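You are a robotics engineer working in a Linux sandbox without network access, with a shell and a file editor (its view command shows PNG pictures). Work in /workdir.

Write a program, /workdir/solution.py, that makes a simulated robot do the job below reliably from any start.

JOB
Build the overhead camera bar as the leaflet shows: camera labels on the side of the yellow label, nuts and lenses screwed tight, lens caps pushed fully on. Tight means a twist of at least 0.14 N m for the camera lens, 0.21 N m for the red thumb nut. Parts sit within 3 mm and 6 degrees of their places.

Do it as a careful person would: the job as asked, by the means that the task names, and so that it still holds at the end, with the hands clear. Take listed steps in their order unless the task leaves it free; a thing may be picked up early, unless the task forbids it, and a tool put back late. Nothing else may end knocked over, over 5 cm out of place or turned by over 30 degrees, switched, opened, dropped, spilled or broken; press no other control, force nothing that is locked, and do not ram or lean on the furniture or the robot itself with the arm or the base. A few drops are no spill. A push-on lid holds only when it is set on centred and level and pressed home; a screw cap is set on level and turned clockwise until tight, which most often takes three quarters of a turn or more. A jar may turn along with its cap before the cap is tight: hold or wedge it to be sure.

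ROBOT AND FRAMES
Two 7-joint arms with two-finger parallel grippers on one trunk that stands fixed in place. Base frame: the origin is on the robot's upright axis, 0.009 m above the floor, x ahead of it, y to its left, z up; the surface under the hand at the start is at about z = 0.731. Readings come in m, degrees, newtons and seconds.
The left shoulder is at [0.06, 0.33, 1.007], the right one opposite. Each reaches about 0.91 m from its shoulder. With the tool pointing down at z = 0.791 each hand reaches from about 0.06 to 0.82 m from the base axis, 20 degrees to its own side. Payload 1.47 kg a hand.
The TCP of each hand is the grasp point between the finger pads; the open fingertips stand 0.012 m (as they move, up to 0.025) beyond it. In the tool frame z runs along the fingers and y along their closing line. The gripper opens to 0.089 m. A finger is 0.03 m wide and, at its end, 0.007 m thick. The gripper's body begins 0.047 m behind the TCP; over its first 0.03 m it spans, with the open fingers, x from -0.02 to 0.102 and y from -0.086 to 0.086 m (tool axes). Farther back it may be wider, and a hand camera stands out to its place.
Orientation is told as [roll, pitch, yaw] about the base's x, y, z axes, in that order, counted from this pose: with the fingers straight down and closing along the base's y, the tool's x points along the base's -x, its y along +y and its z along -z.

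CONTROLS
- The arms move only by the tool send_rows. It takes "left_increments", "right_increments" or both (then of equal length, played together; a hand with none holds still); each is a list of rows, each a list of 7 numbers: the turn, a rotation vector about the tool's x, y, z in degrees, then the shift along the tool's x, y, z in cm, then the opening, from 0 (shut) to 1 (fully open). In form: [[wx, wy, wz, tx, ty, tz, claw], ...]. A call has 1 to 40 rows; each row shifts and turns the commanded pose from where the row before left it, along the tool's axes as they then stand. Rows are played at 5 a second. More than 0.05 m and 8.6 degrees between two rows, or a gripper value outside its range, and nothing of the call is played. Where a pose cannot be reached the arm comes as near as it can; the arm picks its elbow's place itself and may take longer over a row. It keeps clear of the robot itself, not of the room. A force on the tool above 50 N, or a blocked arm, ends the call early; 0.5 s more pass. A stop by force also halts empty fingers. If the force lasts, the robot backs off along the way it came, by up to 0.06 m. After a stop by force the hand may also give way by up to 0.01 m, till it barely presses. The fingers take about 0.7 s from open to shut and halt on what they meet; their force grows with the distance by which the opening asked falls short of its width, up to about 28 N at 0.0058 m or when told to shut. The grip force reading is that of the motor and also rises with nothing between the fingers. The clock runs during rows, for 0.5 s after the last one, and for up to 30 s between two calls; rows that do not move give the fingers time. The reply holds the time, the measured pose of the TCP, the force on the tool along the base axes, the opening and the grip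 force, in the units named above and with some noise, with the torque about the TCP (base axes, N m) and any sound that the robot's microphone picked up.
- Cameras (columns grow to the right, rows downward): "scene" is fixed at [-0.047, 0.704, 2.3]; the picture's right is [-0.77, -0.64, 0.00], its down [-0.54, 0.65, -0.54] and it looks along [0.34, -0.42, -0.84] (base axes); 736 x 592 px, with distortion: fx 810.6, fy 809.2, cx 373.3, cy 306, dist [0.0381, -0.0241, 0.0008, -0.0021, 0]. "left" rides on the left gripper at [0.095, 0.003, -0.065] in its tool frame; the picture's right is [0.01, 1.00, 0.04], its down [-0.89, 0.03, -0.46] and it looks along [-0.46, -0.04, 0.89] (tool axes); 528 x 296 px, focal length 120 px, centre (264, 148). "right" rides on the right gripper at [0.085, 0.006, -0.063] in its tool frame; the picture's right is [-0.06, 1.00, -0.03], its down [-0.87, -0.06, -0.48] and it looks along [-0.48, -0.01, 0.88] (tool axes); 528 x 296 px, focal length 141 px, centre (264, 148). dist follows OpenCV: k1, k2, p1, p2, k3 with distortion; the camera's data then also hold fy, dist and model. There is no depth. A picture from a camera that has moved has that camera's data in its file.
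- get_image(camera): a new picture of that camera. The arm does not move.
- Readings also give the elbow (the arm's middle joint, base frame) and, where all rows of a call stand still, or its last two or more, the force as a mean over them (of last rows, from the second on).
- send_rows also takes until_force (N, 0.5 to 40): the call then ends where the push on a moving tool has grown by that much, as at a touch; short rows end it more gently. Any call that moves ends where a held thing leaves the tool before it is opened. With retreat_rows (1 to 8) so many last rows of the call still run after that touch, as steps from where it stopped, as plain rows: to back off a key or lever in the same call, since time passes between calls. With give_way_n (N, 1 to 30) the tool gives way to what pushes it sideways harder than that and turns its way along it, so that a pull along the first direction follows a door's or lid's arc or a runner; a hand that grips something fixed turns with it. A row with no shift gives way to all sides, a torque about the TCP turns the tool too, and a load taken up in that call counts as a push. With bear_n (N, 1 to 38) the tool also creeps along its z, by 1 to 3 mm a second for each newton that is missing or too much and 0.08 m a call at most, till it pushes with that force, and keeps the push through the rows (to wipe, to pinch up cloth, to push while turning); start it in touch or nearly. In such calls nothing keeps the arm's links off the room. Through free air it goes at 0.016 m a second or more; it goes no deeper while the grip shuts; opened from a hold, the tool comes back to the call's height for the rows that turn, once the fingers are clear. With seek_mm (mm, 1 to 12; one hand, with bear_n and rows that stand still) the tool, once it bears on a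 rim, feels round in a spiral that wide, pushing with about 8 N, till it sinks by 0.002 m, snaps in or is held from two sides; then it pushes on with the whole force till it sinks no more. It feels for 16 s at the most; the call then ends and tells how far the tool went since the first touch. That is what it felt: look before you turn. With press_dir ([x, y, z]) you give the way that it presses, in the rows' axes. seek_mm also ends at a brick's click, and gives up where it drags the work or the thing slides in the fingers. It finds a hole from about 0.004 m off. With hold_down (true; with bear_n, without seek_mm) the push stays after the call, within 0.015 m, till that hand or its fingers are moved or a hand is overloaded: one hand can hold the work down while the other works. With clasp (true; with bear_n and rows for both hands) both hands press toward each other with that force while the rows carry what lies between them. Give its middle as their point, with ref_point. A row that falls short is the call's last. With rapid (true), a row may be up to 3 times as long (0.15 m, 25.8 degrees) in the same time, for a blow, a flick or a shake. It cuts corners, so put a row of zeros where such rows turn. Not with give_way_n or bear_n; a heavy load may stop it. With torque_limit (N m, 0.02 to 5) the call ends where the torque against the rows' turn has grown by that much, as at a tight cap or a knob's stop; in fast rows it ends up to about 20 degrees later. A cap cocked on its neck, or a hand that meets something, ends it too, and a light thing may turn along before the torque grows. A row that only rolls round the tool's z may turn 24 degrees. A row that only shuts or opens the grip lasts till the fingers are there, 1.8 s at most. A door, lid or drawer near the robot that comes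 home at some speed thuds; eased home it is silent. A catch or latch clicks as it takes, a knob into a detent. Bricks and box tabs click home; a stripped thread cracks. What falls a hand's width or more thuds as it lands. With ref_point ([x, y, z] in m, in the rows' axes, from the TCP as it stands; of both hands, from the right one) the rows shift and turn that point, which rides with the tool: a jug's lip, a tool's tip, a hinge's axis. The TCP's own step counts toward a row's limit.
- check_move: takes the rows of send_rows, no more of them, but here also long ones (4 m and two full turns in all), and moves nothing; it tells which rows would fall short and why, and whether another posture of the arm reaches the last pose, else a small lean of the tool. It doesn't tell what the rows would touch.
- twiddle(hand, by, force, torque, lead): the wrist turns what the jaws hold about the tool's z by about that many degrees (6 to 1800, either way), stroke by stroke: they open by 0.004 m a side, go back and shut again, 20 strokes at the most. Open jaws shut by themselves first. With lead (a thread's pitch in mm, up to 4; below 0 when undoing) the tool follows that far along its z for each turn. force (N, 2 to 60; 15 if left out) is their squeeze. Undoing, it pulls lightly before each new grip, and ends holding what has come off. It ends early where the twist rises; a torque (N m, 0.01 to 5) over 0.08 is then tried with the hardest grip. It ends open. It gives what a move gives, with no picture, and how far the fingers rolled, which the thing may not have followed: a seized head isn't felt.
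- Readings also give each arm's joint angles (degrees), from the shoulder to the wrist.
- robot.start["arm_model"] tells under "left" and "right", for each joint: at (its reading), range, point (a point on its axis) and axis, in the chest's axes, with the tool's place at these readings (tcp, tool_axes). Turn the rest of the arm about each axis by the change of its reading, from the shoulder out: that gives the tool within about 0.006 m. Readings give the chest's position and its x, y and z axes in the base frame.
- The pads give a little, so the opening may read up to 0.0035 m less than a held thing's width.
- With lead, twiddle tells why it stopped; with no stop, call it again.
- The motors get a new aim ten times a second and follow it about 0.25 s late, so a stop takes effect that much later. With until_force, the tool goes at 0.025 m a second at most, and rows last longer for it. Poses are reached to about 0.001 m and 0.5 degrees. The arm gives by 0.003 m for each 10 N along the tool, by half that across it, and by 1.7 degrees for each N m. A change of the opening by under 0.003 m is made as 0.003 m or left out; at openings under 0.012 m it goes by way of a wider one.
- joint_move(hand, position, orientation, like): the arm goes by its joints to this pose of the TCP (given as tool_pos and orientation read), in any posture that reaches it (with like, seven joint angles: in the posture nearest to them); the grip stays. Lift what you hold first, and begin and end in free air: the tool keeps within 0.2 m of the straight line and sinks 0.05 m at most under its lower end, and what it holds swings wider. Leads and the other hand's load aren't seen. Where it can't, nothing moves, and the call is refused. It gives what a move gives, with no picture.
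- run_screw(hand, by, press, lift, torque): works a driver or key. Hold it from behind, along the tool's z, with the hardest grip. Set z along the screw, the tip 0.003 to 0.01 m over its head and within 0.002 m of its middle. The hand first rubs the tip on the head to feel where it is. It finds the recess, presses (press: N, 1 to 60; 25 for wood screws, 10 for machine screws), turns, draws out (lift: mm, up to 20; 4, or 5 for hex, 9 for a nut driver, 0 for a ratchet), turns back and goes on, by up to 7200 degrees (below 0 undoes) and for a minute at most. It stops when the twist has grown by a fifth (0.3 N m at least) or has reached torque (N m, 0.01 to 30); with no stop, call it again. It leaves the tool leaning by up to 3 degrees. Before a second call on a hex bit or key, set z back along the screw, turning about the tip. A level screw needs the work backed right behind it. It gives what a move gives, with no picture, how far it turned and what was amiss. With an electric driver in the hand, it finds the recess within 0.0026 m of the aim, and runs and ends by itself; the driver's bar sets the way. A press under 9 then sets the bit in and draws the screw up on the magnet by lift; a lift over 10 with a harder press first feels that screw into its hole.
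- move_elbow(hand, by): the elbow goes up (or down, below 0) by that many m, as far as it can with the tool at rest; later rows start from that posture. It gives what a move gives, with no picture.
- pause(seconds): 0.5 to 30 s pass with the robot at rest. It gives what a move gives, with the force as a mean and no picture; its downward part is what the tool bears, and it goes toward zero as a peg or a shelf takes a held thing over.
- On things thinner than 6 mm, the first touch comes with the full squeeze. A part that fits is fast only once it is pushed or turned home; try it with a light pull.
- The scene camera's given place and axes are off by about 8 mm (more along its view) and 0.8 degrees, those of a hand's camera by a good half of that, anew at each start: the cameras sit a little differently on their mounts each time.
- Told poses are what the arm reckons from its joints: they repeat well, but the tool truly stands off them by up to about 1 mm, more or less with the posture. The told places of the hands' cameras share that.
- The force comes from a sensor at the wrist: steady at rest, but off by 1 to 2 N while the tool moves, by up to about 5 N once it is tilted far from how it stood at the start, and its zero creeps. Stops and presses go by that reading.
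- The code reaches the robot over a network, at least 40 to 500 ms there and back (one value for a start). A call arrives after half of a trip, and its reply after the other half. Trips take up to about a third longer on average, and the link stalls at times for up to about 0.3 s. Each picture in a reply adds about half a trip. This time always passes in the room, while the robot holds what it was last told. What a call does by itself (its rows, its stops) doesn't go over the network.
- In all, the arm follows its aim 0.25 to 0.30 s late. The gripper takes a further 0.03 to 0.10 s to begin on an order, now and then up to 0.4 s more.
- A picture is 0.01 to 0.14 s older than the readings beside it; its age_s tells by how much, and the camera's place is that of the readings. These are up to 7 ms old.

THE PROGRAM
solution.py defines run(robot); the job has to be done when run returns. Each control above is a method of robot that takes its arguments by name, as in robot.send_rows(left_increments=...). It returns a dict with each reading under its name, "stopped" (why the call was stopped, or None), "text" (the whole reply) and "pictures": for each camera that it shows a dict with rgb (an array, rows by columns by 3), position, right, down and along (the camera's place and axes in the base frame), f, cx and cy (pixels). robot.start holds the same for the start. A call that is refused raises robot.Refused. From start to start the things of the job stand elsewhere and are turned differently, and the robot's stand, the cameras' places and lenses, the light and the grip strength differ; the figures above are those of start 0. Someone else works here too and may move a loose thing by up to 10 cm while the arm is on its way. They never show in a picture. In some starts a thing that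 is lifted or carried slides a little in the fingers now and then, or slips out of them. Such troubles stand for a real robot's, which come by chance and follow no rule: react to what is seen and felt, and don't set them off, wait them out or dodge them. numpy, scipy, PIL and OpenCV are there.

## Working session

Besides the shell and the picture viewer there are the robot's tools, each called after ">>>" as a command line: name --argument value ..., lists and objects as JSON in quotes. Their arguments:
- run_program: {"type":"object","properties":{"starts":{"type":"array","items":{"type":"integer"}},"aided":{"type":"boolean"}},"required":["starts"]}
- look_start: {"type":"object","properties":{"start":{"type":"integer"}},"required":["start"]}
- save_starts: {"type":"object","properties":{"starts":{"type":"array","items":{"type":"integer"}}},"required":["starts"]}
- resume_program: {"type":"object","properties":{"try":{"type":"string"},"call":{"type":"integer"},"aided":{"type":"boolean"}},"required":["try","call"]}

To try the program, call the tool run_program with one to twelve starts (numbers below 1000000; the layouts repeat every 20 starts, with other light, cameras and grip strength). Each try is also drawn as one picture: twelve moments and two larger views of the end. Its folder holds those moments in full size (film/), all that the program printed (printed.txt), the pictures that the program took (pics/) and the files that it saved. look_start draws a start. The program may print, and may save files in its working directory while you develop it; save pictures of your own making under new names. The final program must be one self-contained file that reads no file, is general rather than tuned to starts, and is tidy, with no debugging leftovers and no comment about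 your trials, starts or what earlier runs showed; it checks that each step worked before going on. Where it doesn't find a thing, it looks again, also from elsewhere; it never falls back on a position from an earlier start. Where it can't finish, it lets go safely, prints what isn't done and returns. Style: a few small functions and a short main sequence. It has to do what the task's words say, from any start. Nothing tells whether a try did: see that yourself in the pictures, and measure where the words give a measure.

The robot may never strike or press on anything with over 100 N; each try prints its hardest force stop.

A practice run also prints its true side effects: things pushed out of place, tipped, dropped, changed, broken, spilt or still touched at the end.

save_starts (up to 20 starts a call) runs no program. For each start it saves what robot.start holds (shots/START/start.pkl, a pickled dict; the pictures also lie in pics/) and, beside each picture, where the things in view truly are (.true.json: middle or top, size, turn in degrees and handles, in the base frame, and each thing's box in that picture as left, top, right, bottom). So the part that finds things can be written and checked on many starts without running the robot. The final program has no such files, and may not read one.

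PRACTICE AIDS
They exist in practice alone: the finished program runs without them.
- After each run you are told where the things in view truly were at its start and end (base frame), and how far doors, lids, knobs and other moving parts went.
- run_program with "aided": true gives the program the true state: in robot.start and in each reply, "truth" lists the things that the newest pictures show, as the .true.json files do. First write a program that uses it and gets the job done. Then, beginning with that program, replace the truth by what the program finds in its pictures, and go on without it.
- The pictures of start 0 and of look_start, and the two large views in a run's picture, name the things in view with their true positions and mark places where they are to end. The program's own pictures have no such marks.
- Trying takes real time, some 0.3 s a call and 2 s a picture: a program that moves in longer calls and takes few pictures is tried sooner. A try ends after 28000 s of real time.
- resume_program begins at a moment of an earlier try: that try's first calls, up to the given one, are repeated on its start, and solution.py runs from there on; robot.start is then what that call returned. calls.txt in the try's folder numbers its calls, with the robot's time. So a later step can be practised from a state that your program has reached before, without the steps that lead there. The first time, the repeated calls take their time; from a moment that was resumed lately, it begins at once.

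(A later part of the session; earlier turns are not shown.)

```bash
cd /workdir; sed -n 395,460p runs/044_start300/calls.txt | cut -c1-220; grep -n -A14 "c456 p133" runs/044_start300/log.txt | cut -c1-220
```

```text
395 859.3 s send_rows
396 922.1 s twiddle
397 982.6 s twiddle
398 1051.9 s twiddle
399 1053.3 s send_rows
400 1054.8 s send_rows
401 1055.8 s send_rows
402 1056.8 s send_rows
403 1057.8 s send_rows
404 1058.8 s send_rows
405 1060.2 s send_rows
406 1061.1 s send_rows
407 1062.2 s send_rows
408 1063.2 s send_rows
409 1064.2 s send_rows
410 1065.2 s send_rows
411 1066.2 s send_rows
412 1067.2 s send_rows
413 1068.2 s send_rows
414 1069.2 s send_rows
415 1070.2 s send_rows
416 1071.3 s send_rows
417 1072.2 s send_rows
418 1073.2 s send_rows
419 1074.2 s send_rows
420 1075.3 s send_rows
421 1076.3 s send_rows
422 1077.3 s send_rows
423 1078.4 s joint_move
424 1079.4 s send_rows
425 1080.4 s send_rows
426 1082.0 s send_rows
427 1147.1 s twiddle
428 1148.5 s send_rows
429 1149.8 s send_rows
430 1150.8 s send_rows
431 1151.8 s send_rows
432 1152.8 s send_rows
433 1153.8 s send_rows
434 1154.8 s send_rows
435 1155.9 s send_rows
436 1156.9 s send_rows
437 1157.8 s send_rows
438 1158.8 s send_rows
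439 1159.8 s send_rows
440 1160.9 s send_rows
441 1161.9 s send_rows
442 1162.9 s send_rows
443 1163.9 s send_rows
444 1165.0 s send_rows
445 1166.0 s send_rows
446 1167.0 s send_rows
447 1168.0 s send_rows
448 1169.1 s send_rows
449 1170.1 s send_rows
450 1171.1 s send_rows
451 1172.2 s send_rows
452 1173.1 s send_rows
453 1174.2 s send_rows
454 1175.4 s send_rows
455 1178.2 s send_rows
456 1181.9 s joint_move
457 1184.7 s send_rows
458 1188.3 s joint_move
459 1192.6 s send_rows
460 1192.8 s get_image
95:1181.9 c456 p133 DONE nut -62.5
96-1202.0 c465 p136 inspect nut [ 735.3 -455.1  739.1] up1 h-18 sc0.54 err [ 0.3 -0.1  0.1] yaw 0 tilt 0
97-1213.4 c470 p137  picked right lean 0 0 w 26.1/26.6 [-0.8  0.6  0.2] J [-10.2  58.   -0.4  62.6   0.5  59.4   4.2]
98-1213.4 c471 p138   hold [ 1.4  0.9 24. ] sc0.18 err [ 0.1 -1.2  0.1] yaw 0 tilt 0
99-1220.0 c474 p139   hold [ 1.4  0.9 24.3] sc0.24 err [ 1.4 -0.9 -0.8] yaw 0 tilt 0
100-1224.7 c477 p140   hold [ 1.4  0.9 24.4] sc0.28 err [ 1.6 -0.9 -0.7] yaw 0 tilt 0
101-1228.0 c479 p140   bar bar [ 482.7 -133.9  766.6] up1 h-47 sc0.44 err [ 0.7 -0.9 -0.4] yaw -0 tilt 0 lag [ 0.6 -0.1  1.3] [-0.8  0.4 -0.2]
102-1236.3 c481 p140   wiggled at 8.0 [-1.1  0.8 -0.1]
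103-1240.1 c483 p140   in 3.2 [-0.7  0.3 -0.4]
104-1252.6 c491 p143 inspect nut [ 524.4 -179.3  799.7] up1 h-34 sc0.47 err [-0.6 -0.3 -1.3] yaw 0 tilt 0
105-1266.5 c494 p143   LAG [-4.  -1.6 -0.2] [ 30.   57.   39.3  51.8 -32.5  80.2  14.9]
106-1336.1 c499 p144   ! twiddle None  1070.0 [ 525.3 -178.6  819.9] [0.3, -0.3, 0.0] 0.0396
107-1396.6 c500 p144   ! twiddle None  900.0 [ 524.8 -178.6  816.4] [0.2, -0.1, 0.0] 0.0396
108-1430.4 c501 p144   ! twiddle the twist at the wrist rose to the torque asked for  231.0 [ 524.8 -178.6  816.4] [0.6, -0.3, -0.1] 0.0396
109-1434.3 c503 p144 TROUBLE in screw_tight forced
```

```bash
cd /workdir && cat src/a_core.py src/b_arm.py
```

```text
"""Builds the overhead camera bar: cameras, spacers, plate, nuts, lenses, ring lights, caps.

Lengths are in metres and angles in degrees; a pose is a 4 x 4 matrix in the base frame.
"""
import contextlib
import itertools
from copy import copy
from dataclasses import dataclass, replace
from functools import cache, cached_property

import cv2
import numpy as np
from scipy import ndimage
from scipy.spatial.distance import cdist
from scipy.spatial.transform import Rotation

MM = 0.001
X, Y, Z = np.eye(3)
LEVEL = X + Y
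norm = np.linalg.norm


class Trouble(Exception):
    """A step did not go as planned."""


# ---------------------------------------------------------------- poses

def shift(x=0.0, y=0.0, z=0.0):
    pose = np.eye(4)
    pose[:3, 3] = x, y, z
    return pose


def turn(x=0.0, y=0.0, z=0.0):
    pose = np.eye(4)
    pose[:3, :3] = cv2.Rodrigues(np.radians([x, y, z]))[0]
    return pose


def inv(pose):
    return np.linalg.inv(pose)


def apply(pose, points):
    return np.asarray(points) @ pose[:3, :3].T + pose[:3, 3]


def unit(v):
    return v / np.maximum(norm(v, axis=-1, keepdims=True), 1e-12)


def wrap(angle, period=360):
    return (angle + period / 2) % period - period / 2


def heading(v):
    return np.degrees(np.arctan2(v[1], v[0]))


def angle_about(axis, a, b):
    return np.degrees(np.arctan2(axis @ np.cross(a, b), a @ b))


def turn_between(a, b):
    """The rotation vector, in a's axes, that turns pose a into pose b."""
    return Rotation.from_matrix(a[:3, :3].T @ b[:3, :3]).as_rotvec(degrees=True)


def at_height(pose, z):
    return shift(z=z - pose[2, 3]) @ pose


def tool_pose(point, yaw, lean=0.0):
    """Fingers down and the hand camera towards yaw; a lean tips the fingers that way."""
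    return shift(*point) @ turn(z=yaw) @ turn(x=180) @ turn(y=lean)


def way(start, goal, step, spin=0.0, eased=False):
    """Poses on the straight line to the goal, turning by spin about the upright on the way."""
    rest = turn_between(turn(z=spin) @ start, goal)
    line = goal[:3, 3] - start[:3, 3]
    count = int(max(norm(line) / step, (abs(spin) + norm(rest)) / 8.4)) + 1
    strides = [0.5] + [1] * (count - 1) + [0.4, 0.1] if eased else [1] * count
    return [shift(*start[:3, 3] + line * t) @ turn(z=spin * t) @ shift(*-start[:3, 3]) @ start @ turn(*rest * t)
            for t in np.cumsum(strides) / count]


def camera_pose(picture):
    pose = shift(*picture["position"])
    pose[:3, :3] = Rotation.from_matrix(np.c_[picture["right"], picture["down"], picture["along"]]).as_matrix()
    return pose


# ---------------------------------------------------------------- arms

FULL_OPENING = 0.089
WRIST_DROP, WRIST_OFFSET = 0.247, 0.076
UPPER_ARM, FOREARM = 0.2977, 0.3512
UPPER_ARM_BEND, FOREARM_BEND = 10.16, 12.75


def finger_length(opening):
    """How far the fingertips stand beyond the TCP; they swing out on links as they close."""
    return np.sqrt(0.055 ** 2 - (opening / 2 - 0.009) ** 2) - 0.0297


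class Arm:
    def __init__(self, robot, name):
        self.robot, self.name = robot, name
        self.side = 1 if name == "left" else -1
        self.reply = robot.start
        self.shoulder = np.add(robot.start["chest position"], robot.start["arm_model"][name]["point"][0])
        self.aim = self.pose
        self.claw, self.held = 1.0, None
        self.mount = inv(self.pose) @ camera_pose(robot.get_image(camera=name)["pictures"][name])
        self.mount_error, self.calibrated, self.white = np.eye(4), False, np.full(3, 180.0)

    def read(self, what):
        return np.array(self.reply[f"{self.name}_{what}"])

    @property
    def pose(self):
        roll, pitch, yaw = self.read("orientation")
        return shift(*self.read("tool_pos")) @ turn(z=yaw) @ turn(y=pitch) @ turn(x=roll) @ turn(y=180)

    @property
    def holding(self):
        return bool(self.held) and self.read("opening") > 2 * self.held.extent(Y) - 6 * MM

    def joints(self, pose, margin=1.0):
        """The joint angles that reach a pose with the elbow up and a margin to the arm's limits, or None."""
        along = pose[:3, 2]
        flange = pose[:3, 3] - WRIST_DROP * along - self.shoulder
        forearm = unit(flange * [1, 1, 0]) - 0.3 * Z
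        for _ in range(5):
            offset = unit(forearm - (forearm @ along) * along)
            wrist = flange - WRIST_OFFSET * offset
            reach, out = norm(wrist), unit(wrist * [1, 1, 0])
            rise = np.arcsin(wrist[2] / reach)
            at_shoulder, at_wrist = (np.arccos(np.clip((a * a + reach ** 2 - b * b) / (2 * a * reach), -1, 1))
                                     for a, b in ((UPPER_ARM, FOREARM), (FOREARM, UPPER_ARM)))
            slope = rise - at_wrist - np.radians(FOREARM_BEND)
            forearm = np.cos(slope) * out + np.sin(slope) * Z
        hinge = unit(np.cross(forearm, along))
        second = 90 - np.degrees(rise + at_shoulder) - UPPER_ARM_BEND
        angles = [-self.side * heading(out), second, 0.0, 90 - np.degrees(slope) - second,
                  -self.side * angle_about(forearm, np.cross(Z, out), hinge), angle_about(hinge, forearm, along),
                  self.side * angle_about(-along, offset, pose[:3, 0])]
        fits = (0.18 + 0.02 * margin < reach < UPPER_ARM + FOREARM - 0.008 * margin and wrist[0] > 0.06 * margin
                and norm((flange + self.shoulder)[:2]) > 0.24 + 0.03 * margin and angles[0] < 68 - 8 * margin
                and abs(angles[4]) < 130 and 10 + 5 * margin < angles[5] < 150 and abs(angles[6]) < 180 - 30 * margin)
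        return angles if fits else None

    def bearing(self, pose):
        return heading(pose[:3, 3] - WRIST_DROP * pose[:3, 2] - self.shoulder)

    def yaw(self, pose):
        """The yaw of a tool pose, counted on as the wrist would have to turn."""
        return self.bearing(pose) + wrap(heading(pose[:3, 1]) + 90 - self.bearing(pose))

    def drawn_in(self, pose):
        """An upright pose near the shoulder, in about the same direction and as high."""
        spot = self.shoulder + 0.42 * turn(z=np.clip(self.bearing(pose), -55, 55))[:3, 0]
        return at_height(tool_pose(spot, self.yaw(pose)), pose[2, 3])

    def call(self, control, **arguments):
        """Works a control of the robot; returns why it stopped early, if it did."""
        try:
            self.reply = getattr(self.robot, control)(**arguments)
        except self.robot.Refused as refusal:
            raise Trouble(f"{control} was refused: {refusal}") from refusal
        self.aim = self.pose
        return self.reply["stopped"] or ""

    def play(self, poses, **options):
        """Sends the tool through the poses, one row each."""
        for first in range(0, len(poses), 40):
            chain = [self.aim] + poses[first:first + 40]
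            rows = [[*turn_between(a, b).tolist(), *(100 * (inv(a) @ b)[:3, 3]).tolist(), self.claw]
                    for a, b in zip(chain, chain[1:])]
            if stopped := self.call("send_rows", **{self.name + "_increments": rows}, **options):
                return stopped
            if norm(chain[-1][:3, 3] - self.aim[:3, 3]) > 8 * MM and first + 40 >= len(poses):
                self.swing(self.pose, self.read("joint angles").tolist())
                return "the arm fell short"
            if "bear_n" not in options:
                self.aim = chain[-1]
        return ""

    def way(self, start, goal, step=0.03):
        return way(start, goal, step, self.yaw(goal) - self.yaw(start), eased=True)

    def move(self, goal, step=0.03):
        """A move through free air."""
        if stopped := self.play(self.way(self.aim, goal, step)):
            raise Trouble(stopped)

    def lower(self, height, step, force):
        """Goes straight down to a height unless something pushes back; returns how far short it stopped."""
        start = self.aim
        if self.play(way(start, at_height(start, height), step), until_force=force):
            self.aim = at_height(start, self.pose[2, 3])
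        return self.aim[2, 3] - height

    def descend(self, height):
        """Goes straight down to a height through what should be free air."""
        if self.lower(height, 5 * MM, 4):
            raise Trouble("the hand met something")

    def wiggle(self, radius):
        """Rubs round in a small spiral while pressing down lightly."""
        self.play([shift(*radius * np.sin(np.pi * k / 18) * turn(z=60 * k)[:2, 0], -1.3 * MM) @ self.aim
                   for k in range(19)])

    def swing(self, goal, posture=None):
        """A move by the joints, which sets the commanded pose anew and, with no posture given, the elbow upright."""
        angles = Rotation.from_matrix((goal @ turn(y=180))[:3, :3]).as_euler("xyz", degrees=True)
        if not (posture := posture or self.joints(goal, margin=0)):
            raise Trouble("a pose is out of reach")
        if stopped := self.call("joint_move", hand=self.name, position=goal[:3, 3].tolist(),
                                orientation=angles.tolist(), like=np.array(posture).tolist()):
            raise Trouble(stopped)
        self.aim = goal

    def straighten(self):
        """Puts right an elbow that has wandered aside, or a commanded pose that has crept off the aim."""
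        angles = self.read("joint angles").tolist()
        if abs(angles[2]) > 28:
            self.swing(self.aim)
        elif norm((self.pose - self.aim)[:3, 3]) > 1.7 * MM:
            self.swing(self.aim, angles)

    def set_opening(self, opening):
        self.claw = float(np.clip(opening / FULL_OPENING, 0, 1))
        self.play([self.aim])

    def look(self):
        return View(self, self.robot.get_image(camera=self.name)["pictures"][self.name], self.read("opening"))
```

```bash
cd /workdir && cat src/f_bench.py src/h_handle.py
```

```text
# ---------------------------------------------------------------- the workplace

CRUISE = 0.16
RECOGNISED, CERTAIN = 0.17, 0.27
REST_HEIGHT = 0.0125


class Bench:
    """What is known of the table and the things on it, and how the arms get about over them."""

    def __init__(self, robot, seats):
        self.arms = [Arm(robot, "left"), Arm(robot, "right")]
        self.parked = set()
        self.open_seats = list(seats)
        self.survey_offsets = itertools.cycle((0, 0.05, -0.05))
        self.table, self.scale = TABLE_GUESS, 1.0
        self.bar, self.loose, self.fixtures, self.free_spots = None, [], [], []
        self.last_alarm, self.failed_grasps = np.zeros(3), []

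    @property
    def things(self):
        return [self.bar] * bool(self.bar) + self.loose + self.fixtures

    def model(self, kind):
        return Thing(kind, shift(z=self.table), self.scale)

    def room(self, points, *but):
        """The distance from the points to the nearest thing."""
        low, high = points.min(0), points.max(0)
        return min([thing.distance(points) for thing in self.things if thing not in but
                    and norm(np.clip(thing.centre, low, high) - thing.centre) < norm(thing.shape.bounds.half) + 0.06]
                   + [0.06])

    def ease(self, arm, pose, opening, *but, margin=1.0):
        """How well an arm can stand at a pose: 0 if it cannot, up to 1 with room and joint travel to spare."""
        angles = arm.joints(pose, margin)
        if not angles or not arm.joints(at_height(pose, self.table + CRUISE), margin):
            return 0.0
        points = apply(pose, hand_points(round(opening / 2 / MM)))
        room = self.room(points, *but) if points[:, 2].min() > self.table - 6 * MM else 0.0
        return np.clip(room / 0.015, 0, 1) * (1 - (angles[6] / 200) ** 2) * min(angles[5] / 40, 1)

    def is_free(self, arm, pose):
        points = hand_points(round(arm.claw * FULL_OPENING / 2 / MM))
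        if arm.held:
            points = np.vstack([points, arm.held.points])
        return arm.joints(pose, margin=0.25) and self.room(apply(pose, points)) > 0

    def lift(self, arm):
        if arm.aim[2, 3] < self.table + CRUISE - 0.01:
            arm.move(at_height(arm.aim, self.table + CRUISE), 0.02)

    def withdraw(self, arm, pose):
        """Lifts a hand after it has pressed or screwed, which leaves its commanded pose unknown."""
        arm.play(arm.way(arm.aim, at_height(arm.aim, self.table + CRUISE), 0.01))
        arm.swing(at_height(pose, self.table + CRUISE))

    def park(self, arm):
        """Takes an arm to its own side, and from whatever posture it has into the usual one."""
        if arm not in self.parked:
            self.lift(arm)
            arm.play(arm.way(arm.aim, arm.drawn_in(at_height(arm.aim, 1.0))))
            arm.swing(tool_pose([0.3, arm.side * 0.62, 1.02], arm.side * 50))
            self.parked.add(arm)

    def go_over(self, arm, goal):
        """Takes a hand to the cruising height over a pose, with the other arm out of its way."""
        self.park(self.arms[arm is self.arms[0]])
        self.parked.discard(arm)
        self.lift(arm)
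        goal = at_height(goal, self.table + CRUISE)
        for stops in ([goal], [arm.drawn_in(goal), goal], [arm.drawn_in(arm.aim), arm.drawn_in(goal), goal]):
            if all(self.is_free(arm, pose) for leg in zip([arm.aim] + stops, stops) for pose in arm.way(*leg)[1:]):
                break
        else:
            raise Trouble("there is no free way")
        for stop in stops:
            arm.move(stop)
            with contextlib.suppress(Trouble):
                arm.straighten()

    def view_of(self, arm, point, stands):
        """A list with a view of a point from the first stand, a camera's spot and yaw, that will do, if any."""
        for (spot, yaw), lean in itertools.product(stands, (0, 15, 30)):
            pose = tool_pose(spot * LEVEL + (self.table + CRUISE) * Z, yaw, lean)
            pose = shift(*(spot - (pose @ arm.mount)[:3, 3]) * LEVEL) @ pose
            right, down, ahead = apply(inv(pose @ arm.mount), point)
            if abs(right) < 1.2 * ahead and -0.7 < down / ahead < 0.25 and self.ease(arm, pose, FULL_OPENING) > 0.3:
                self.go_over(arm, pose)
                return [arm.look()]
        return []

    def look_round(self, thing):
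        """Views of a thing from three sides, one of them that of its label."""
        arm = min(self.arms, key=lambda arm: norm(thing.centre - arm.shoulder) + 0.15 * (arm in self.parked))
        views, outward = [], heading(thing.centre - arm.shoulder)
        sides = sorted(wrap(heading(-thing.pose[:, 1]) + np.array([0, 120, 240]) - outward))
        for side in sides[::1 if arm.yaw(arm.aim) < outward else -1]:
            stands = [(thing.centre + away * turn(z=outward + aside)[:3, 0], outward + aside - twist)
                      for aside in wrap(side + np.array([0, 25, -25, 50, -50, 75, -75])) for away in (0.16, 0.12)
                      for twist in np.clip(aside, -80, 80) * np.array([0.6, 1, 0])]
            views += self.view_of(arm, thing.centre, stands)
        return views

    def inspect(self, thing, may_have_fallen=False):
        """Looks closely at a thing to learn how it lies; if it is gone, looks nearby, and then all over."""
        others = [other for other in self.things if other is not thing]
        for _ in range(3):
            views, expected = self.look_round(thing), thing.centre
            found = [best_way_round(thing, views, others, tumbled=may_have_fallen or thing.kind == "lens")]
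            if views and (found[0].score < CERTAIN or thing.kind in ("bar", "plate") or may_have_fallen):
                found += self.search(thing, 1, views, others, may_have_fallen)
                if thing is not self.bar and len(views) > 1:
                    propped = settled(found[-1], views, others)
                    found.append(replace(propped, score=0.8 * propped.score * (propped.foot > self.table + MM)))
                found += self.search_bar(thing.kind, views)
            best = max(found, key=lambda option: option.score * (norm(option.centre - expected) < 0.16))
            if best.score < RECOGNISED:
                break
            thing.pose, thing.score = best.pose, best.score
            if self.bar.distance(thing.centre) < 0.03:
                fit(self.bar, views, self.things)
            if norm(thing.centre - expected) < 0.03:
                return
        self.survey()
        raise Trouble(f"the {thing.kind} was not where it should be")

    def survey(self):
        """Looks over the whole table, from new places each time, for the bar and the parts that are still loose."""
        views, offset = [], next(self.survey_offsets)
        for arm in self.arms:
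            self.park(arm)
            for row, (x, twist) in enumerate(((0.36, 130), (0.5, 70), (0.77, 0), (0.64, -70))):
                for y in (0.07, 0.23, 0.39, 0.55, 0.68)[::1 if row % 2 else -1]:
                    spot = np.array([x, arm.side * y + offset, self.table])
                    yaws = heading(spot - arm.shoulder) + arm.side * twist * np.array([1, 0.5, 0])
                    views += self.view_of(arm, spot + 0.07 * X * (twist == 0), [(spot, yaw) for yaw in yaws])
        if not self.fixtures:
            self.calibrate(views)
        self.recognise(views)

    def calibrate(self, views):
        """Measures the size of the kit, the cameras' seats and the table's height, and finds what stands fixed."""
        def easily_seen(slack):
            return [thing for kind in ("camera", "cap", "nut", "ring light")
                    for thing in find(self.model(kind), self.missing(kind), views, [], slack=slack)]

        if len(things := easily_seen(slack=7)) < 4:
            raise Trouble("the kit is not to be seen")
        adjust(things, views, self.arms)
        self.scale, self.free_spots = things[0].scale, Plan(views, self.table).free_spots()
        self.touch_table()
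        self.bar = self.find_one(self.model("bar"), views)
        adjust([self.bar] + easily_seen(slack=3), views, self.arms)
        self.scale = self.bar.scale
        plate = self.find_one(self.model("plate"), views)
        leaflet = find_leaflet(views, self.table)
        self.fixtures = [leaflet, replace(leaflet, kind="leaflet stand"), replace(plate, kind="plate rest")]

    def touch_table(self):
        """Feels for the table top: the pictures tell only how high the cameras are over it."""
        if not self.free_spots:
            raise Trouble("no bare table is to be seen")
        arm = min(self.arms, key=lambda arm: arm in self.parked)
        pose = tool_pose(self.free_spots[0] + finger_length(0) * Z, heading(self.free_spots[0] - arm.shoulder))
        arm.claw = 0.0
        self.go_over(arm, pose)
        arm.move(shift(z=0.04) @ pose)
        if not arm.lower(pose[2, 3] - 0.04, MM, 2.5):
            raise Trouble("the table is not to be felt")
        error = arm.pose[2, 3] - pose[2, 3]
        self.lift(arm)
        self.table += error
        for each in self.arms:
            each.mount_error = inv(each.mount) @ shift(z=-error) @ each.mount @ each.mount_error

    def missing(self, kind):
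        return sum(seat.kind == kind for seat in self.open_seats)

    def search(self, like, count, views, others, may_have_fallen=False):
        """So many things like a given one: lying in the usual way or, failing that, in any other."""
        others, found = [other for other in others if other.kind != "plate rest"], []
        for tumbled in (False, like.kind != "bar"):
            if sum(thing.score > CERTAIN for thing in found) < count or may_have_fallen:
                model = like.moved(shift(z=self.table + REST_HEIGHT * (like.kind == "plate" and not tumbled)))
                found = distinct(found + find(model, count, views, others, tumbled), count)
        return found

    def search_bar(self, kind, views):
        """What looks like the part that is due and lies on the bar, in its seat or in any other way."""
        seat, others = self.open_seats[0], [thing for thing in self.things if thing.kind != kind]
        if kind != seat.kind:
            return []
        found = [best_way_round(seat.part(self.bar, height), views, others) for height in (seat.rest, seat.entry)]
        for height in {20, 55, seat.entry}:
            model = Thing(kind, shift(z=seat.part(self.bar, height).foot), self.scale)
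            found += find(model, 2, best_views(views, self.bar, 8), others, tumbled=True)
        found = [settled(thing, best_views(views, thing, 6), others) for thing in found]
        return [thing for thing in found if self.bar.distance(thing.points) < 3 * MM and thing.overlap(self.bar) < 0.2]

    def find_one(self, like, views):
        found = self.search(like, 1, views, self.fixtures)
        if not found or found[0].score < RECOGNISED:
            raise Trouble(f"the {like.kind} is not to be seen")
        return found[0]

    def recognise(self, views):
        self.bar, self.loose = self.find_one(self.bar, views), []
        for kind in ("plate", "camera", "cap", "nut", "lens", "ring light", "spacer"):
            found = self.search(self.model(kind), self.missing(kind), views, self.things)
            found += self.search_bar(kind, views)
            self.loose += [thing for thing in distinct(found, self.missing(kind)) if thing.score > RECOGNISED]

    def add_to_bar(self, seat):
        part = seat.part(self.bar)
        place = np.array([seat.along, 0, seat.home]) * MM
        self.bar.shape = Shape(*self.bar.shape.solids, *(replace(solid, centre=solid.centre + place)
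                                                         for solid in part.shape.solids if solid.half.max() > 2 * MM))
        self.loose = [thing for thing in self.loose if norm(thing.centre - part.centre) > 0.015]
        self.open_seats.remove(seat)


# ---------------------------------------------------------------- handling

def approach(bench, arm, pose, thing, clearance):
    """Brings a hand close over a pose at a thing, and makes sure that the thing is still there."""
    bench.go_over(arm, pose)
    arm.descend(pose[2, 3] + clearance)
    seen = thing.moved(thing.pose)
    judge(seen, [arm.look()], [other for other in bench.things if other is not thing])
    looked_again = norm(thing.centre - bench.last_alarm) < 1.5 * MM
    if (seen.score < RECOGNISED or norm(seen.centre - thing.centre) > 3 * MM) and not looked_again:
        bench.last_alarm = thing.centre
        raise Trouble(f"the {thing.kind} has moved")


def reach_round(bench, grasp, thing):
    grasp.arm.claw = grasp.opening / FULL_OPENING
    approach(bench, grasp.arm, grasp.pose, thing, 0.04)
    if grasp.arm.lower(grasp.pose[2, 3], 4 * MM, 3) > 1.5 * MM:
        bench.failed_grasps.append(grasp.pose)
        raise Trouble("the fingers met something")


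def pick(bench, thing, grasp):
    arm = grasp.arm
    reach_round(bench, grasp, thing)
    arm.set_opening(0)
    if abs(arm.read("opening") + MM - grasp.width) > 3.5 * MM:
        release(arm)
        bench.failed_grasps.append(grasp.pose)
        raise Trouble(f"the grip missed the {thing.kind}")
    bench.loose.remove(thing)
    held = thing.moved(inv(arm.pose) @ thing.pose)
    arm.held = held.moved(shift(y=-held.centre[1]) @ held.pose)


def release(arm):
    arm.held = None
    arm.set_opening(arm.read("opening") + 0.01)


def drag(bench, thing, arm, pose, step):
    """Draws a thing over the table with the shut fingers pressed on it."""
    arm.claw = 0.0
    approach(bench, arm, pose, thing, 0.015)
    arm.lower(max(pose[2, 3] - 0.015, pose[2, 3] + bench.table - thing.centre[2]), MM, 2)
    arm.play(way(arm.aim, shift(*step) @ arm.aim, 2 * MM), bear_n=4, press_dir=(-pose[2, :3]).tolist())
    bench.withdraw(arm, shift(*step) @ pose)
    thing.pose = shift(*step) @ thing.pose
    bench.inspect(thing, may_have_fallen=True)


def look_in_hand(arm, held, doubts):
    """Takes a view and fits a held part to it; returns the view and the part, in the tool's frame."""
    view = arm.look()
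    view.held.pose = view.tool @ held.pose
    judge(view.held, [view], [], doubts, slack=8)
    return view, replace(view.held, pose=inv(view.tool) @ view.held.pose)


def set_down(bench, arm, goal):
    pose = goal.pose @ inv(arm.held.pose)
    bench.go_over(arm, pose)
    arm.descend(pose[2, 3] + 0.015)
    arm.lower(pose[2, 3] - 3 * MM, 1.5 * MM, 2)
    if not arm.holding:
        raise Trouble(f"the {goal.kind} slipped out")
    release(arm)
    bench.loose.append(goal)


def insert(arm, entry, rest, play):
    """Feels the held part on to the work, which it meets with the tool at one height and rests on at the other."""
    unloaded = arm.read("force")
    for radius in np.array([1.5, 1.5, 2, 2.5, 3, 3]) * MM:
        if not arm.lower(max(min(entry, arm.aim[2, 3]) - 5 * MM, rest - 2 * MM), 0.6 * MM, 2):
            arm.lower(rest - 2 * MM, 1.5 * MM, 3)
        if not arm.holding:
            break
        if arm.pose[2, 3] < rest + play:
            return
        arm.wiggle(radius)
        arm.play([shift(*np.clip(arm.read("force") - unloaded, -3, 3) * LEVEL * 0.4 * MM) @ arm.aim])
    raise Trouble(f"the {arm.held.kind} does not go on")


def put_in_seat(bench, arm, goal, seat):
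    on_bar, depth = inv(bench.bar.pose) @ goal.pose, (seat.entry - seat.rest) * MM * bench.scale
    _, at_first = look_in_hand(arm, arm.held, FLAT)
    pose, views = goal.pose @ inv(arm.held.pose), []
    if goal.kind == "plate":
        bench.go_over(arm, max((pose @ shift(y=aside) for aside in (-0.12, 0.12)),
                               key=lambda beside: bench.ease(arm, at_height(beside, bench.table + CRUISE), 0)))
        views.append(arm.look())
    bench.go_over(arm, pose)
    for clearance in (0.015, 0.004):
        view, now = look_in_hand(arm, at_first, UP_AND_DOWN)
        views.append(view)
        if now.score < 0.5 * at_first.score:
            raise Trouble(f"the {goal.kind} has turned in the fingers")
        if judge(bench.bar, views, bench.things) < RECOGNISED:
            raise Trouble("the bar has moved")
        goal.pose = bench.bar.pose @ on_bar
        pose = goal.pose @ inv(now.pose @ inv(at_first.pose) @ arm.held.pose)
        arm.move(at_height(pose, arm.aim[2, 3]))
        arm.descend(pose[2, 3] + depth + clearance)
    insert(arm, pose[2, 3] + depth, pose[2, 3], seat.play * MM)
    release(arm)
    bench.loose.append(goal)


def free_hand(bench, thing, grasp):
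    """After trouble on the way, sets the held thing down wherever it can be, or finds where it fell."""
    arm = grasp.arm
    for goal in 2 * [next(resting_places(bench, thing, grasp), thing), thing]:
        with contextlib.suppress(Trouble):
            if arm.holding:
                return set_down(bench, arm, goal)
    if arm.holding:
        arm.lower(bench.table, 4 * MM, 3)
    release(arm)
    bench.loose.append(thing.moved(shift(*(arm.pose[:3, 3] - thing.centre) * LEVEL) @ thing.pose))
    return bench.inspect(bench.loose[-1], may_have_fallen=True)


def carry(bench, thing, grasp, goal, seat=None):
    """Takes a thing to a seat or, with none given, to a place on the table; it never ends holding it."""
    arm = grasp.arm
    pick(bench, thing, grasp)
    try:
        if seat:
            put_in_seat(bench, arm, goal, seat)
        else:
            set_down(bench, arm, goal)
    except Trouble:
        free_hand(bench, thing, grasp)
        raise
```

```bash
cd /workdir && cat src/g_plan.py src/c_shapes.py
```

```text
# ---------------------------------------------------------------- planning

@dataclass(frozen=True)
class Seat:
    """A part's place along the bar and the heights of its foot, in millimetres of the nominal size."""
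    kind: str
    along: float
    entry: float  # where it first meets the work
    rest: float  # where it comes to rest
    home: float  # where it ends when fastened
    play: float = 3.5  # how much higher it may be felt to rest

    def part(self, bar, height=None):
        place = np.array([self.along, 0, height or self.rest]) * MM * bar.scale
        return Thing(self.kind, bar.pose @ shift(*place), bar.scale)

    def holds(self, thing, bar):
        places = np.linspace(self.part(bar).centre, self.part(bar, self.home).centre, 5)
        label_right = thing.kind != "camera" or thing.pose[:3, 1] @ bar.pose[:3, 1] > 0.99
        return thing.upright and label_right and norm((thing.centre - places) * [1, 1, 1.5], axis=1).min() < 3 * MM


@dataclass
class Grasp:
    arm: Arm
    pose: np.ndarray
    width: float
    opening: float
    tip_by: float


FINGERTIPS_OVER_FOOT = {"camera": 15, "spacer": 8, "plate": -5, "nut": 6, "lens": 18, "ring light": 3, "cap": 2.5}
FINGER_PLAY = 0.014
PAD = np.mgrid[-15:16, 0:1, -30:1].reshape(3, -1).T * MM
EASY = 0.15
# A stance is the lean of the tool, the angle by which the thing is then tipped, and how far off centre it is held.
STRAIGHT, OFF_CENTRE = [(0, 0, 0)], [(0, 0, offset) for offset in (0.01, -0.01, 0.04, -0.04, 0.07, -0.07)]
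LEANING = [(lean, 0, 0) for lean in (0, 15, -15, 25, -25, 35, 45, 55, 62)]
TIPPING = [(60, -90, 0), (-30, 90, 0), (55, -90, 0), (-35, 90, 0)]


def grasp_pose(thing, table, yaw, lean, tip_by=0):
    """Where the tool holds a thing with its pads centred on it, and the width there."""
    pose = tool_pose(0 * Z, yaw, lean)
    width = np.ptp(thing.points @ pose[:3, 1])
    pad = apply(pose, PAD + finger_length(width) * Z)
    small = thing.kind in ("nut", "cap", "spacer")
    over_foot = FINGERTIPS_OVER_FOOT[thing.kind] if thing.pose[2, 2] > 0.7 else 1.5 if small else 3
    height = max(thing.foot + (min(over_foot, 6) if lean else over_foot) * MM, table + 0.7 * MM) - pad[:, 2].min()
    point = -pad[pad[:, 2] + height < thing.centre[2] + thing.extent(Z)].mean(0) * LEVEL
    if tip_by:
        # The pads are to clear the table after the tipping, but for a small thing a firm hold comes first.
        over_table = (3.5 if not small else -1 if thing.lying else -5) * MM
        downward = -np.sign(tip_by) * turn(z=yaw)[:3, 0]
        point -= downward * max(((pad + point) @ downward).max() - thing.extent(downward) + over_table, 0)
    return shift(*thing.centre * LEVEL + point + height * Z) @ pose, width


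def grasps(bench, thing, stances, least_ease=0.005):
    """The grasps that can be made in the given stances, the easiest first.

    For far and tight places there are makeshift ones: at any yaw, with the very fingertips and with little play.
    """
    axes = thing.pose[:3, :3].T
    across, period = Y, 15
    if thing.kind == "plate":
        across, period = axes[1], 180
    elif thing.kind == "camera" or thing.lying or thing.askew:
        across = axes[np.abs(axes[:, 2]).argmin()] if thing.kind == "camera" else np.cross(Z, axes[2])
        period = 180 if thing.askew else 90
    rated = []
    for (lean, tip_by, offset), angle in itertools.product(stances, range(0, 360, 5)):
        yaw, makeshift = heading(across) + 90 + angle, angle % period > 0
        unsafe = makeshift and (lean < 35 or tip_by or thing.kind == "plate")
        beside = abs(offset) > 0.01 and thing.kind != "plate"
        wrong_way = tip_by and thing.lying and np.sign(tip_by) * turn(z=yaw)[:3, 0] @ axes[2] < 0.5
        if unsafe or beside or wrong_way:
            continue
        pose, width = grasp_pose(thing, bench.table, yaw, lean, tip_by)
        pose = shift(*(offset - 4 * MM * makeshift) * turn(z=yaw)[:3, 0]) @ pose
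        opening = width + FINGER_PLAY / (1 + makeshift)
        failures = sum(norm((failed - pose) * [1, 1, 1, 25]) < 0.6 for failed in bench.failed_grasps)
        worth = (1 - abs(lean) / 100) / (1 + abs(pose[:3, 1] @ axes[2]) + 2 * makeshift + 100 * abs(offset) + failures)
        rated += [(worth * bench.ease(arm, pose, opening, thing, margin=1 / (1 + makeshift)),
                   Grasp(arm, pose, width, opening, tip_by)) for arm in bench.arms]
    return [grasp for ease, grasp in sorted(rated, key=lambda entry: -entry[0]) if ease > least_ease]


def destinations(bench, thing, grasp, options):
    """Those of the options, copies of a thing, to which a grasp can take it, the easiest first."""
    eases = [bench.ease(grasp.arm, option.pose @ inv(thing.pose) @ grasp.pose, grasp.opening, thing)
             for option in options]
    return [options[k] for k in np.argsort(eases)[::-1] if eases[k] > EASY]


def seating_grasps(bench, thing):
    return grasps(bench, thing, LEANING) if thing.kind == "plate" else grasps(bench, thing, STRAIGHT, EASY)


def seating_move(bench, thing, seat):
    """A grasp and a destination that take a thing straight to its seat, or None."""
    wanted = seat.part(bench.bar)
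    options = [wanted.moved(wanted.pose @ turn(z=yaw))
               for yaw in range(0, 360, {"camera": 360, "plate": 180}.get(thing.kind, 15))]
    for grasp in seating_grasps(bench, thing):
        for goal in destinations(bench, thing, grasp, options):
            return grasp, goal
    return None


def resting_places(bench, thing, grasp):
    """Copies of a thing, set down from a grasp on free spots of the table."""
    tipped = thing.turned(turn(*grasp.tip_by * grasp.pose[:3, 1] @ thing.pose[:3, :3]), bench.table).levelled()
    if thing.kind == "plate":
        on_rest = [thing.moved(bench.fixtures[-1].pose @ spin) for spin in QUARTERS[::2]]
        yield from destinations(bench, thing, grasp, on_rest)
    centred = shift(*-tipped.centre * LEVEL) @ tipped.pose
    for spot in bench.free_spots:
        options = [thing.moved(shift(*spot * LEVEL) @ turn(z=yaw) @ centred) for yaw in range(0, 360, 20)]
        yield from [goal for goal in destinations(bench, thing, grasp, options)
                    if bench.room(goal.points, thing) > 0.03]


def tipping_move(bench, thing, seat):
    """A grasp and a destination on the table that turn a thing a quarter nearer to upright, or None."""
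    for grasp in grasps(bench, thing, TIPPING, EASY):
        for goal in resting_places(bench, thing, grasp):
            if seating_move(bench, goal, seat) if goal.upright else grasps(bench, goal, TIPPING, EASY):
                return grasp, goal
    return None


def staging_move(bench, thing, seat):
    """A grasp and a destination on the table from which a thing can be taken further, or None."""
    bench = copy(bench)
    bench.loose = [other for other in bench.loose if other is not thing]
    if not seating_grasps(bench, seat.part(bench.bar)):
        raise Trouble(f"the {seat.kind}'s place is blocked")
    if not thing.levelled().upright and (move := tipping_move(bench, thing, seat)):
        return move
    for grasp in grasps(bench, thing, LEANING + OFF_CENTRE)[:8]:
        for goal in resting_places(bench, thing, grasp):
            if (seating_move if goal.upright else tipping_move)(bench, goal, seat):
                return grasp, goal
    return None


def dragging_move(bench, thing):
    """An arm, the pose of its shut fingers on top of a thing, and a step that draws it into the open, or None."""
    def gain(step):
        rooms = [min(bench.room(thing.points + share * step, thing), 0.03) for share in (0.3, 0.6, 1)]
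        return rooms[-1] + 5 * min(0, *rooms) - 0.1 * norm(step) - 0.1 * norm(thing.centre + step - bench.free_spots[0])

    step = max((length * turn(z=yaw)[:3, 0] for length in (0.015, 0.03, 0.05) for yaw in range(0, 360, 20)), key=gain)
    spot = thing.centre + np.clip(thing.extent(thing.pose[:3, 0]) - 0.018, 0, 0.04) * thing.pose[:3, 0]
    spot[2] = thing.points[norm((thing.points - spot) * LEVEL, axis=1) < 0.02, 2].max()
    best, move = 0.0, None
    for arm, (lean, *_), yaw in itertools.product(bench.arms, LEANING, range(0, 360, 15)):
        pad = apply(tool_pose(0 * Z, yaw, lean), PAD + finger_length(0) * Z)
        pose = tool_pose(spot - pad[pad[:, 2] < pad[:, 2].min() + MM / 2].mean(0), yaw, lean)
        ease = min(bench.ease(arm, end, 0, thing, margin=0.5) for end in (pose, shift(*step) @ pose))
        if ease * (1 - abs(lean) / 100) > best:
            best, move = ease * (1 - abs(lean) / 100), (arm, pose, step)
    return move


# ---------------------------------------------------------------- shapes

@dataclass
class Solid:
    """An upright box with round corners, or a cylinder; one without a colour is a hole."""
    centre: np.ndarray
    half: np.ndarray
    corner: float
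    colour: tuple

    @cached_property
    def outline(self):
        """Points round its foot, and the direction of the outline at each."""
        angles = (np.arange(65) + 0.5) * np.pi / 32
        rim = np.c_[np.cos(angles), np.sin(angles)]
        rim = np.sign(rim) * (self.half[:2] - self.corner) + rim * self.corner
        along = np.r_[0, np.cumsum(norm(np.diff(rim, axis=0), axis=1))]
        stops = np.linspace(0, along[-1], 4 * int(3 + along[-1] / 0.01), endpoint=False)
        points, ahead = (np.stack([np.interp(at, along, rim[:, 0]), np.interp(at, along, rim[:, 1]), 0 * at], 1)
                         for at in (stops, stops + 1e-4))
        return points + self.centre - self.half * Z, unit(ahead - points)

    def faces(self):
        """Points on its faces, and at each the outward normal times the area that it stands for."""
        foot, direction = (values[::2] for values in self.outline)
        height = 2 * self.half * Z
        side = np.cross(direction, height / 3) * norm(foot[1] - foot[0])
        grid = np.mgrid[-4:5, -4:5, 0:1].reshape(3, -1).T * self.half / 4.5 + self.centre
        grid = grid[self.distance(grid) < 0]
        top = 0 * grid + Z * self.half[0] * self.half[1] / 4.5 ** 2
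        return (np.vstack([grid + height / 2, grid - height / 2] + [foot + height * k / 6 for k in (1, 3, 5)]),
                np.vstack([top, -top] + [side] * 3))

    def edges(self, eye):
        """Points on the edges that may show from the eye, and the edges' directions."""
        foot, direction = self.outline
        height = 2 * self.half * Z
        if height[2] < 2 * MM:
            return foot + height, direction
        points, directions = [foot, foot + height], [direction, direction]
        if self.colour and self.distance(eye * LEVEL + self.centre * Z) > MM:
            bearing = wrap(heading((foot - eye).T) - heading(self.centre - eye))
            rungs = np.linspace(0, 1, int(2 + height[2] / 0.0025))[1:-1, None]
            points += [foot[bearing.argmin()] + rungs * height, foot[bearing.argmax()] + rungs * height]
            directions += [Z + 0 * rungs] * 2
        return np.vstack(points), np.vstack(directions)

    def distance(self, points):
        beyond = np.abs(points - self.centre) - self.half
        inset = beyond[..., :2] + self.corner
        across = norm(np.maximum(inset, 0), axis=-1) + np.minimum(inset.max(-1), 0) - self.corner
        return np.maximum(across, beyond[..., 2])

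    def hides(self, points, eye):
        """Whether it stands between each point and the eye."""
        start, ray, half = points - self.centre, eye - points + 1e-9, self.half - 0.3 * MM
        is_round = self.corner >= self.half[0]
        half[:2] -= 0 if is_round else 0.3 * self.corner
        ends = np.sort([(-half - start) / ray, (half - start) / ray], axis=0)
        enter, leave = np.maximum(ends[0].max(-1), 0), np.minimum(ends[1].min(-1), 1)
        if is_round:
            length = (ray[..., :2] ** 2).sum(-1)
            nearest = -(start[..., :2] * ray[..., :2]).sum(-1) / length
            chord = np.sqrt(np.maximum(nearest ** 2 + (half[0] ** 2 - (start[..., :2] ** 2).sum(-1)) / length, 0))
            enter, leave = np.maximum(enter, nearest - chord), np.minimum(leave, nearest + chord)
        return enter < leave


def box(colour, length, width, low, high, corner=0.0, x=0.0, y=0.0):
    """A solid from measures in millimetres."""
    return Solid(np.array([x, y, (low + high) / 2]) * MM, np.array([length, width, high - low]) * MM / 2,
                 corner * MM, colour)


def disc(colour, diameter, low, high, x=0.0, y=0.0):
    return box(colour, diameter, diameter, low, high, diameter / 2, x, y)


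class Shape:
    def __init__(self, *solids):
        self.solids = solids
        self.bodies = [solid for solid in solids if solid.colour and solid.half[:2].min() > 2 * MM]
        low = np.min([solid.centre - solid.half for solid in self.bodies], axis=0)
        high = np.max([solid.centre + solid.half for solid in self.bodies], axis=0)
        self.bounds = Solid((low + high) / 2, (high - low) / 2, 0.0, HOLE)

    @cached_property
    def skin(self):
        """The points of the faces that lie open, their weighted normals and their colours."""
        faces = [(*solid.faces(), solid.colour) for solid in self.solids if solid.colour]
        points, normals, colours = map(np.vstack, zip(*(np.broadcast_arrays(*face) for face in faces)))
        bare = np.all([solid.distance(points + unit(normals) * (1e-4 if solid.colour else -1e-4)) > 0
                       for solid in self.solids], axis=0)
        return points[bare], normals[bare], colours[bare]


# Colours are shares of the table's own; sizes are nominal, and their common scale is measured.
HOLE, PALE, DARK, BLUE = None, (0.95, 0.97, 1.04), (0.3, 0.3, 0.34), (0.24, 0.37, 0.68)
YELLOW, RED, ORANGE = (1.0, 0.8, 0.28), (0.66, 0.23, 0.21), (1.0, 0.55, 0.28)
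POCKETS, STUDS = (-125, 0, 125), (-62.5, 62.5)
SQUARE = ("bar", "plate", "camera")
PRINTED_CAPS = [disc(ORANGE, 22, -1, 0.2, 45.4, y) for y in (-32.5, -97.5, -162.5)]
SHAPES = {
    "bar": Shape(box(PALE, 350, 56, 0, 20, 3), box(YELLOW, 110, 2, 4, 18, y=-27.3),
                 *(box(HOLE, 42.5, 42.5, 14, 20, x=x) for x in POCKETS), *(disc(PALE, 6, 20, 71.5, x) for x in STUDS)),
    "plate": Shape(box(DARK, 310, 46, 0, 5, 5), *(disc(HOLE, 34, 0, 5, x) for x in POCKETS),
                   *(disc(HOLE, 7, 0, 5, x) for x in STUDS)),
    "camera": Shape(box(BLUE, 40, 40, 0, 36, 2.5), box(PALE, 33, 2, 12, 31, y=-19.3), box(DARK, 13, 2, 17, 23, y=19.3),
                    disc(DARK, 32, 36, 44), disc(HOLE, 27.5, 38, 44)),
    "cap": Shape(disc(ORANGE, 38, 0, 12), disc(HOLE, 33.2, 0, 9)),
    "nut": Shape(disc(RED, 27, 5, 17), disc(RED, 14, 0, 5), disc(HOLE, 7, 0, 17)),
    "lens": Shape(disc(PALE, 25.4, 0, 4), disc(DARK, 32, 4, 38), disc(PALE, 32.4, 20, 22.5), disc(DARK, 30.5, 38, 40)),
    "ring light": Shape(disc(PALE, 54, 0, 14), disc(HOLE, 33.2, 0, 14)),
    "spacer": Shape(disc(PALE, 17.6, 0, 30), disc(HOLE, 7, 0, 30)),
    "printed caps": Shape(*PRINTED_CAPS),
    "all printed caps": Shape(*PRINTED_CAPS, *(box(ORANGE, 14, 19, -1, 0.2, 6, 71 + 11.6 * k, 100 + 53.5 * k)
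                                               for k in (-1, 0, 1))),
    "leaflet": Shape(box(PALE, 320, 410, -1, 0, x=160)),
    "leaflet stand": Shape(box(PALE, 330, 412, -200, 3, x=162)),
    "plate rest": Shape(*(box(PALE, 20, 50, -12.5, 0, x=x) for x in STUDS)),
}


@cache
def hand_shape(gap):
    """The gripper in its tool frame, with each finger so many millimetres from the middle."""
    tip = finger_length(2 * gap * MM) / MM
    fingers = [solid for side in (1, -1) for solid in (
        box(DARK, 31, 8, tip - 25, tip, y=side * (gap + 4)), box(DARK, 32, 14, tip - 50, tip - 25, y=side * (gap + 7)),
        box(DARK, 36, 24, -50, tip - 45, y=side * (gap + 18)))]
    return Shape(*fingers, box(DARK, 40, 2 * gap + 86, -80, -47), box(PALE, 76, 110, -160, -62))


@cache
def hand_points(gap):
    """Points all over the gripper, its plug and camera, and the wrist."""
    rest = Shape(box(DARK, 26, 38, -122, -77, x=-45), box(DARK, 40, 34, -110, -58, x=90), disc(PALE, 110, -240, -150))
    return np.vstack([hand_shape(gap).skin[0][::2], rest.skin[0][::2]])


@dataclass(eq=False)
class Thing:
    kind: str
    pose: np.ndarray
    scale: float = 1.0
    score: float = 0.0

    @cached_property
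    def shape(self):
        return SHAPES[self.kind]

    @property
    def frame(self):
        """From the measures of its shape to the base frame."""
        return self.pose @ np.diag([self.scale] * 3 + [1])

    @property
    def centre(self):
        return apply(self.frame, self.shape.bounds.centre)

    @property
    def foot(self):
        return self.centre[2] - self.extent(Z)

    @property
    def upright(self):
        return self.pose[2, 2] > 0.5 and not self.askew

    @property
    def lying(self):
        return abs(self.pose[2, 2]) < 0.7

    @property
    def level_up(self):
        """The direction, in its own axes, that would be up if it settled on a level top."""
        up = self.pose[2, :3]
        return unit(up * (LEVEL if self.lying and self.kind not in SQUARE else np.abs(up) == np.abs(up).max()))

    @property
    def askew(self):
        return self.pose[2, :3] @ self.level_up < 0.99999

    @property
    def points(self):
        return apply(self.frame, self.shape.skin[0])

    def extent(self, direction):
        """How far it reaches from its centre along one of its axes, given in the base frame."""
        return self.scale * self.shape.bounds.half[np.abs(direction @ self.pose[:3, :3]).argmax()]

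    def moved(self, pose):
        twin = copy(self)
        twin.pose = pose
        return twin

    def resized(self, scale):
        twin = replace(self, scale=scale)
        return twin.moved(shift(*(self.centre - twin.centre) * LEVEL) @ self.pose)

    def turned(self, rotation, floor):
        """A copy, turned about its own centre and axes, that rests on the floor."""
        twin = self.moved(self.pose @ rotation)
        return self.moved(shift(*self.centre * LEVEL + (floor + twin.extent(Z)) * Z - twin.centre) @ twin.pose)

    def levelled(self):
        rotation, _ = Rotation.align_vectors(self.pose[2, :3], self.level_up)
        return self.turned(turn(*rotation.as_rotvec(degrees=True)), self.foot)

    def distance(self, points):
        """How near the nearest point comes to it, up to 0.1 m."""
        local = apply(inv(self.frame), np.atleast_2d(points))
        local = local[self.shape.bounds.distance(local) < 0.1]
        return min(solid.distance(local).min() for solid in self.shape.bodies) * self.scale if len(local) else 0.1

    def overlap(self, other):
        """The share of it that lies inside another thing."""
        points, normals, _ = self.shape.skin
        points = apply(inv(other.frame) @ self.frame, points - 2 * MM * unit(normals))
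        filled, hollow = np.zeros((2, len(points)), bool)
        for solid in other.shape.solids:
            (filled if solid.colour else hollow)[solid.distance(points) < 0] = True
        return np.average(filled & ~hollow, weights=norm(normals, axis=1))

    def hides(self, points, eye):
        back = inv(self.frame)
        points, eye = apply(back, points), apply(back, eye)
        hidden = self.shape.bounds.hides(points, eye)
        if hidden.any():
            hidden[hidden] = np.any([solid.hides(points[hidden], eye) for solid in self.shape.bodies], axis=0)
        return hidden

    def top_view(self):
        """The points of it that show from above, the area that each stands for, and their colours."""
        _, normals, colours = self.shape.skin
        return self.points, np.maximum(normals @ self.pose[2, :3], 0) * ~self.hides(self.points, 10 * Z), colours

    def edges(self, eye):
        """Points and directions, in its own measures, of the edges that may show from the eye."""
        eye = apply(inv(self.frame), eye)
        return map(np.vstack, zip(*(solid.edges(eye) for solid in self.shape.solids)))
```

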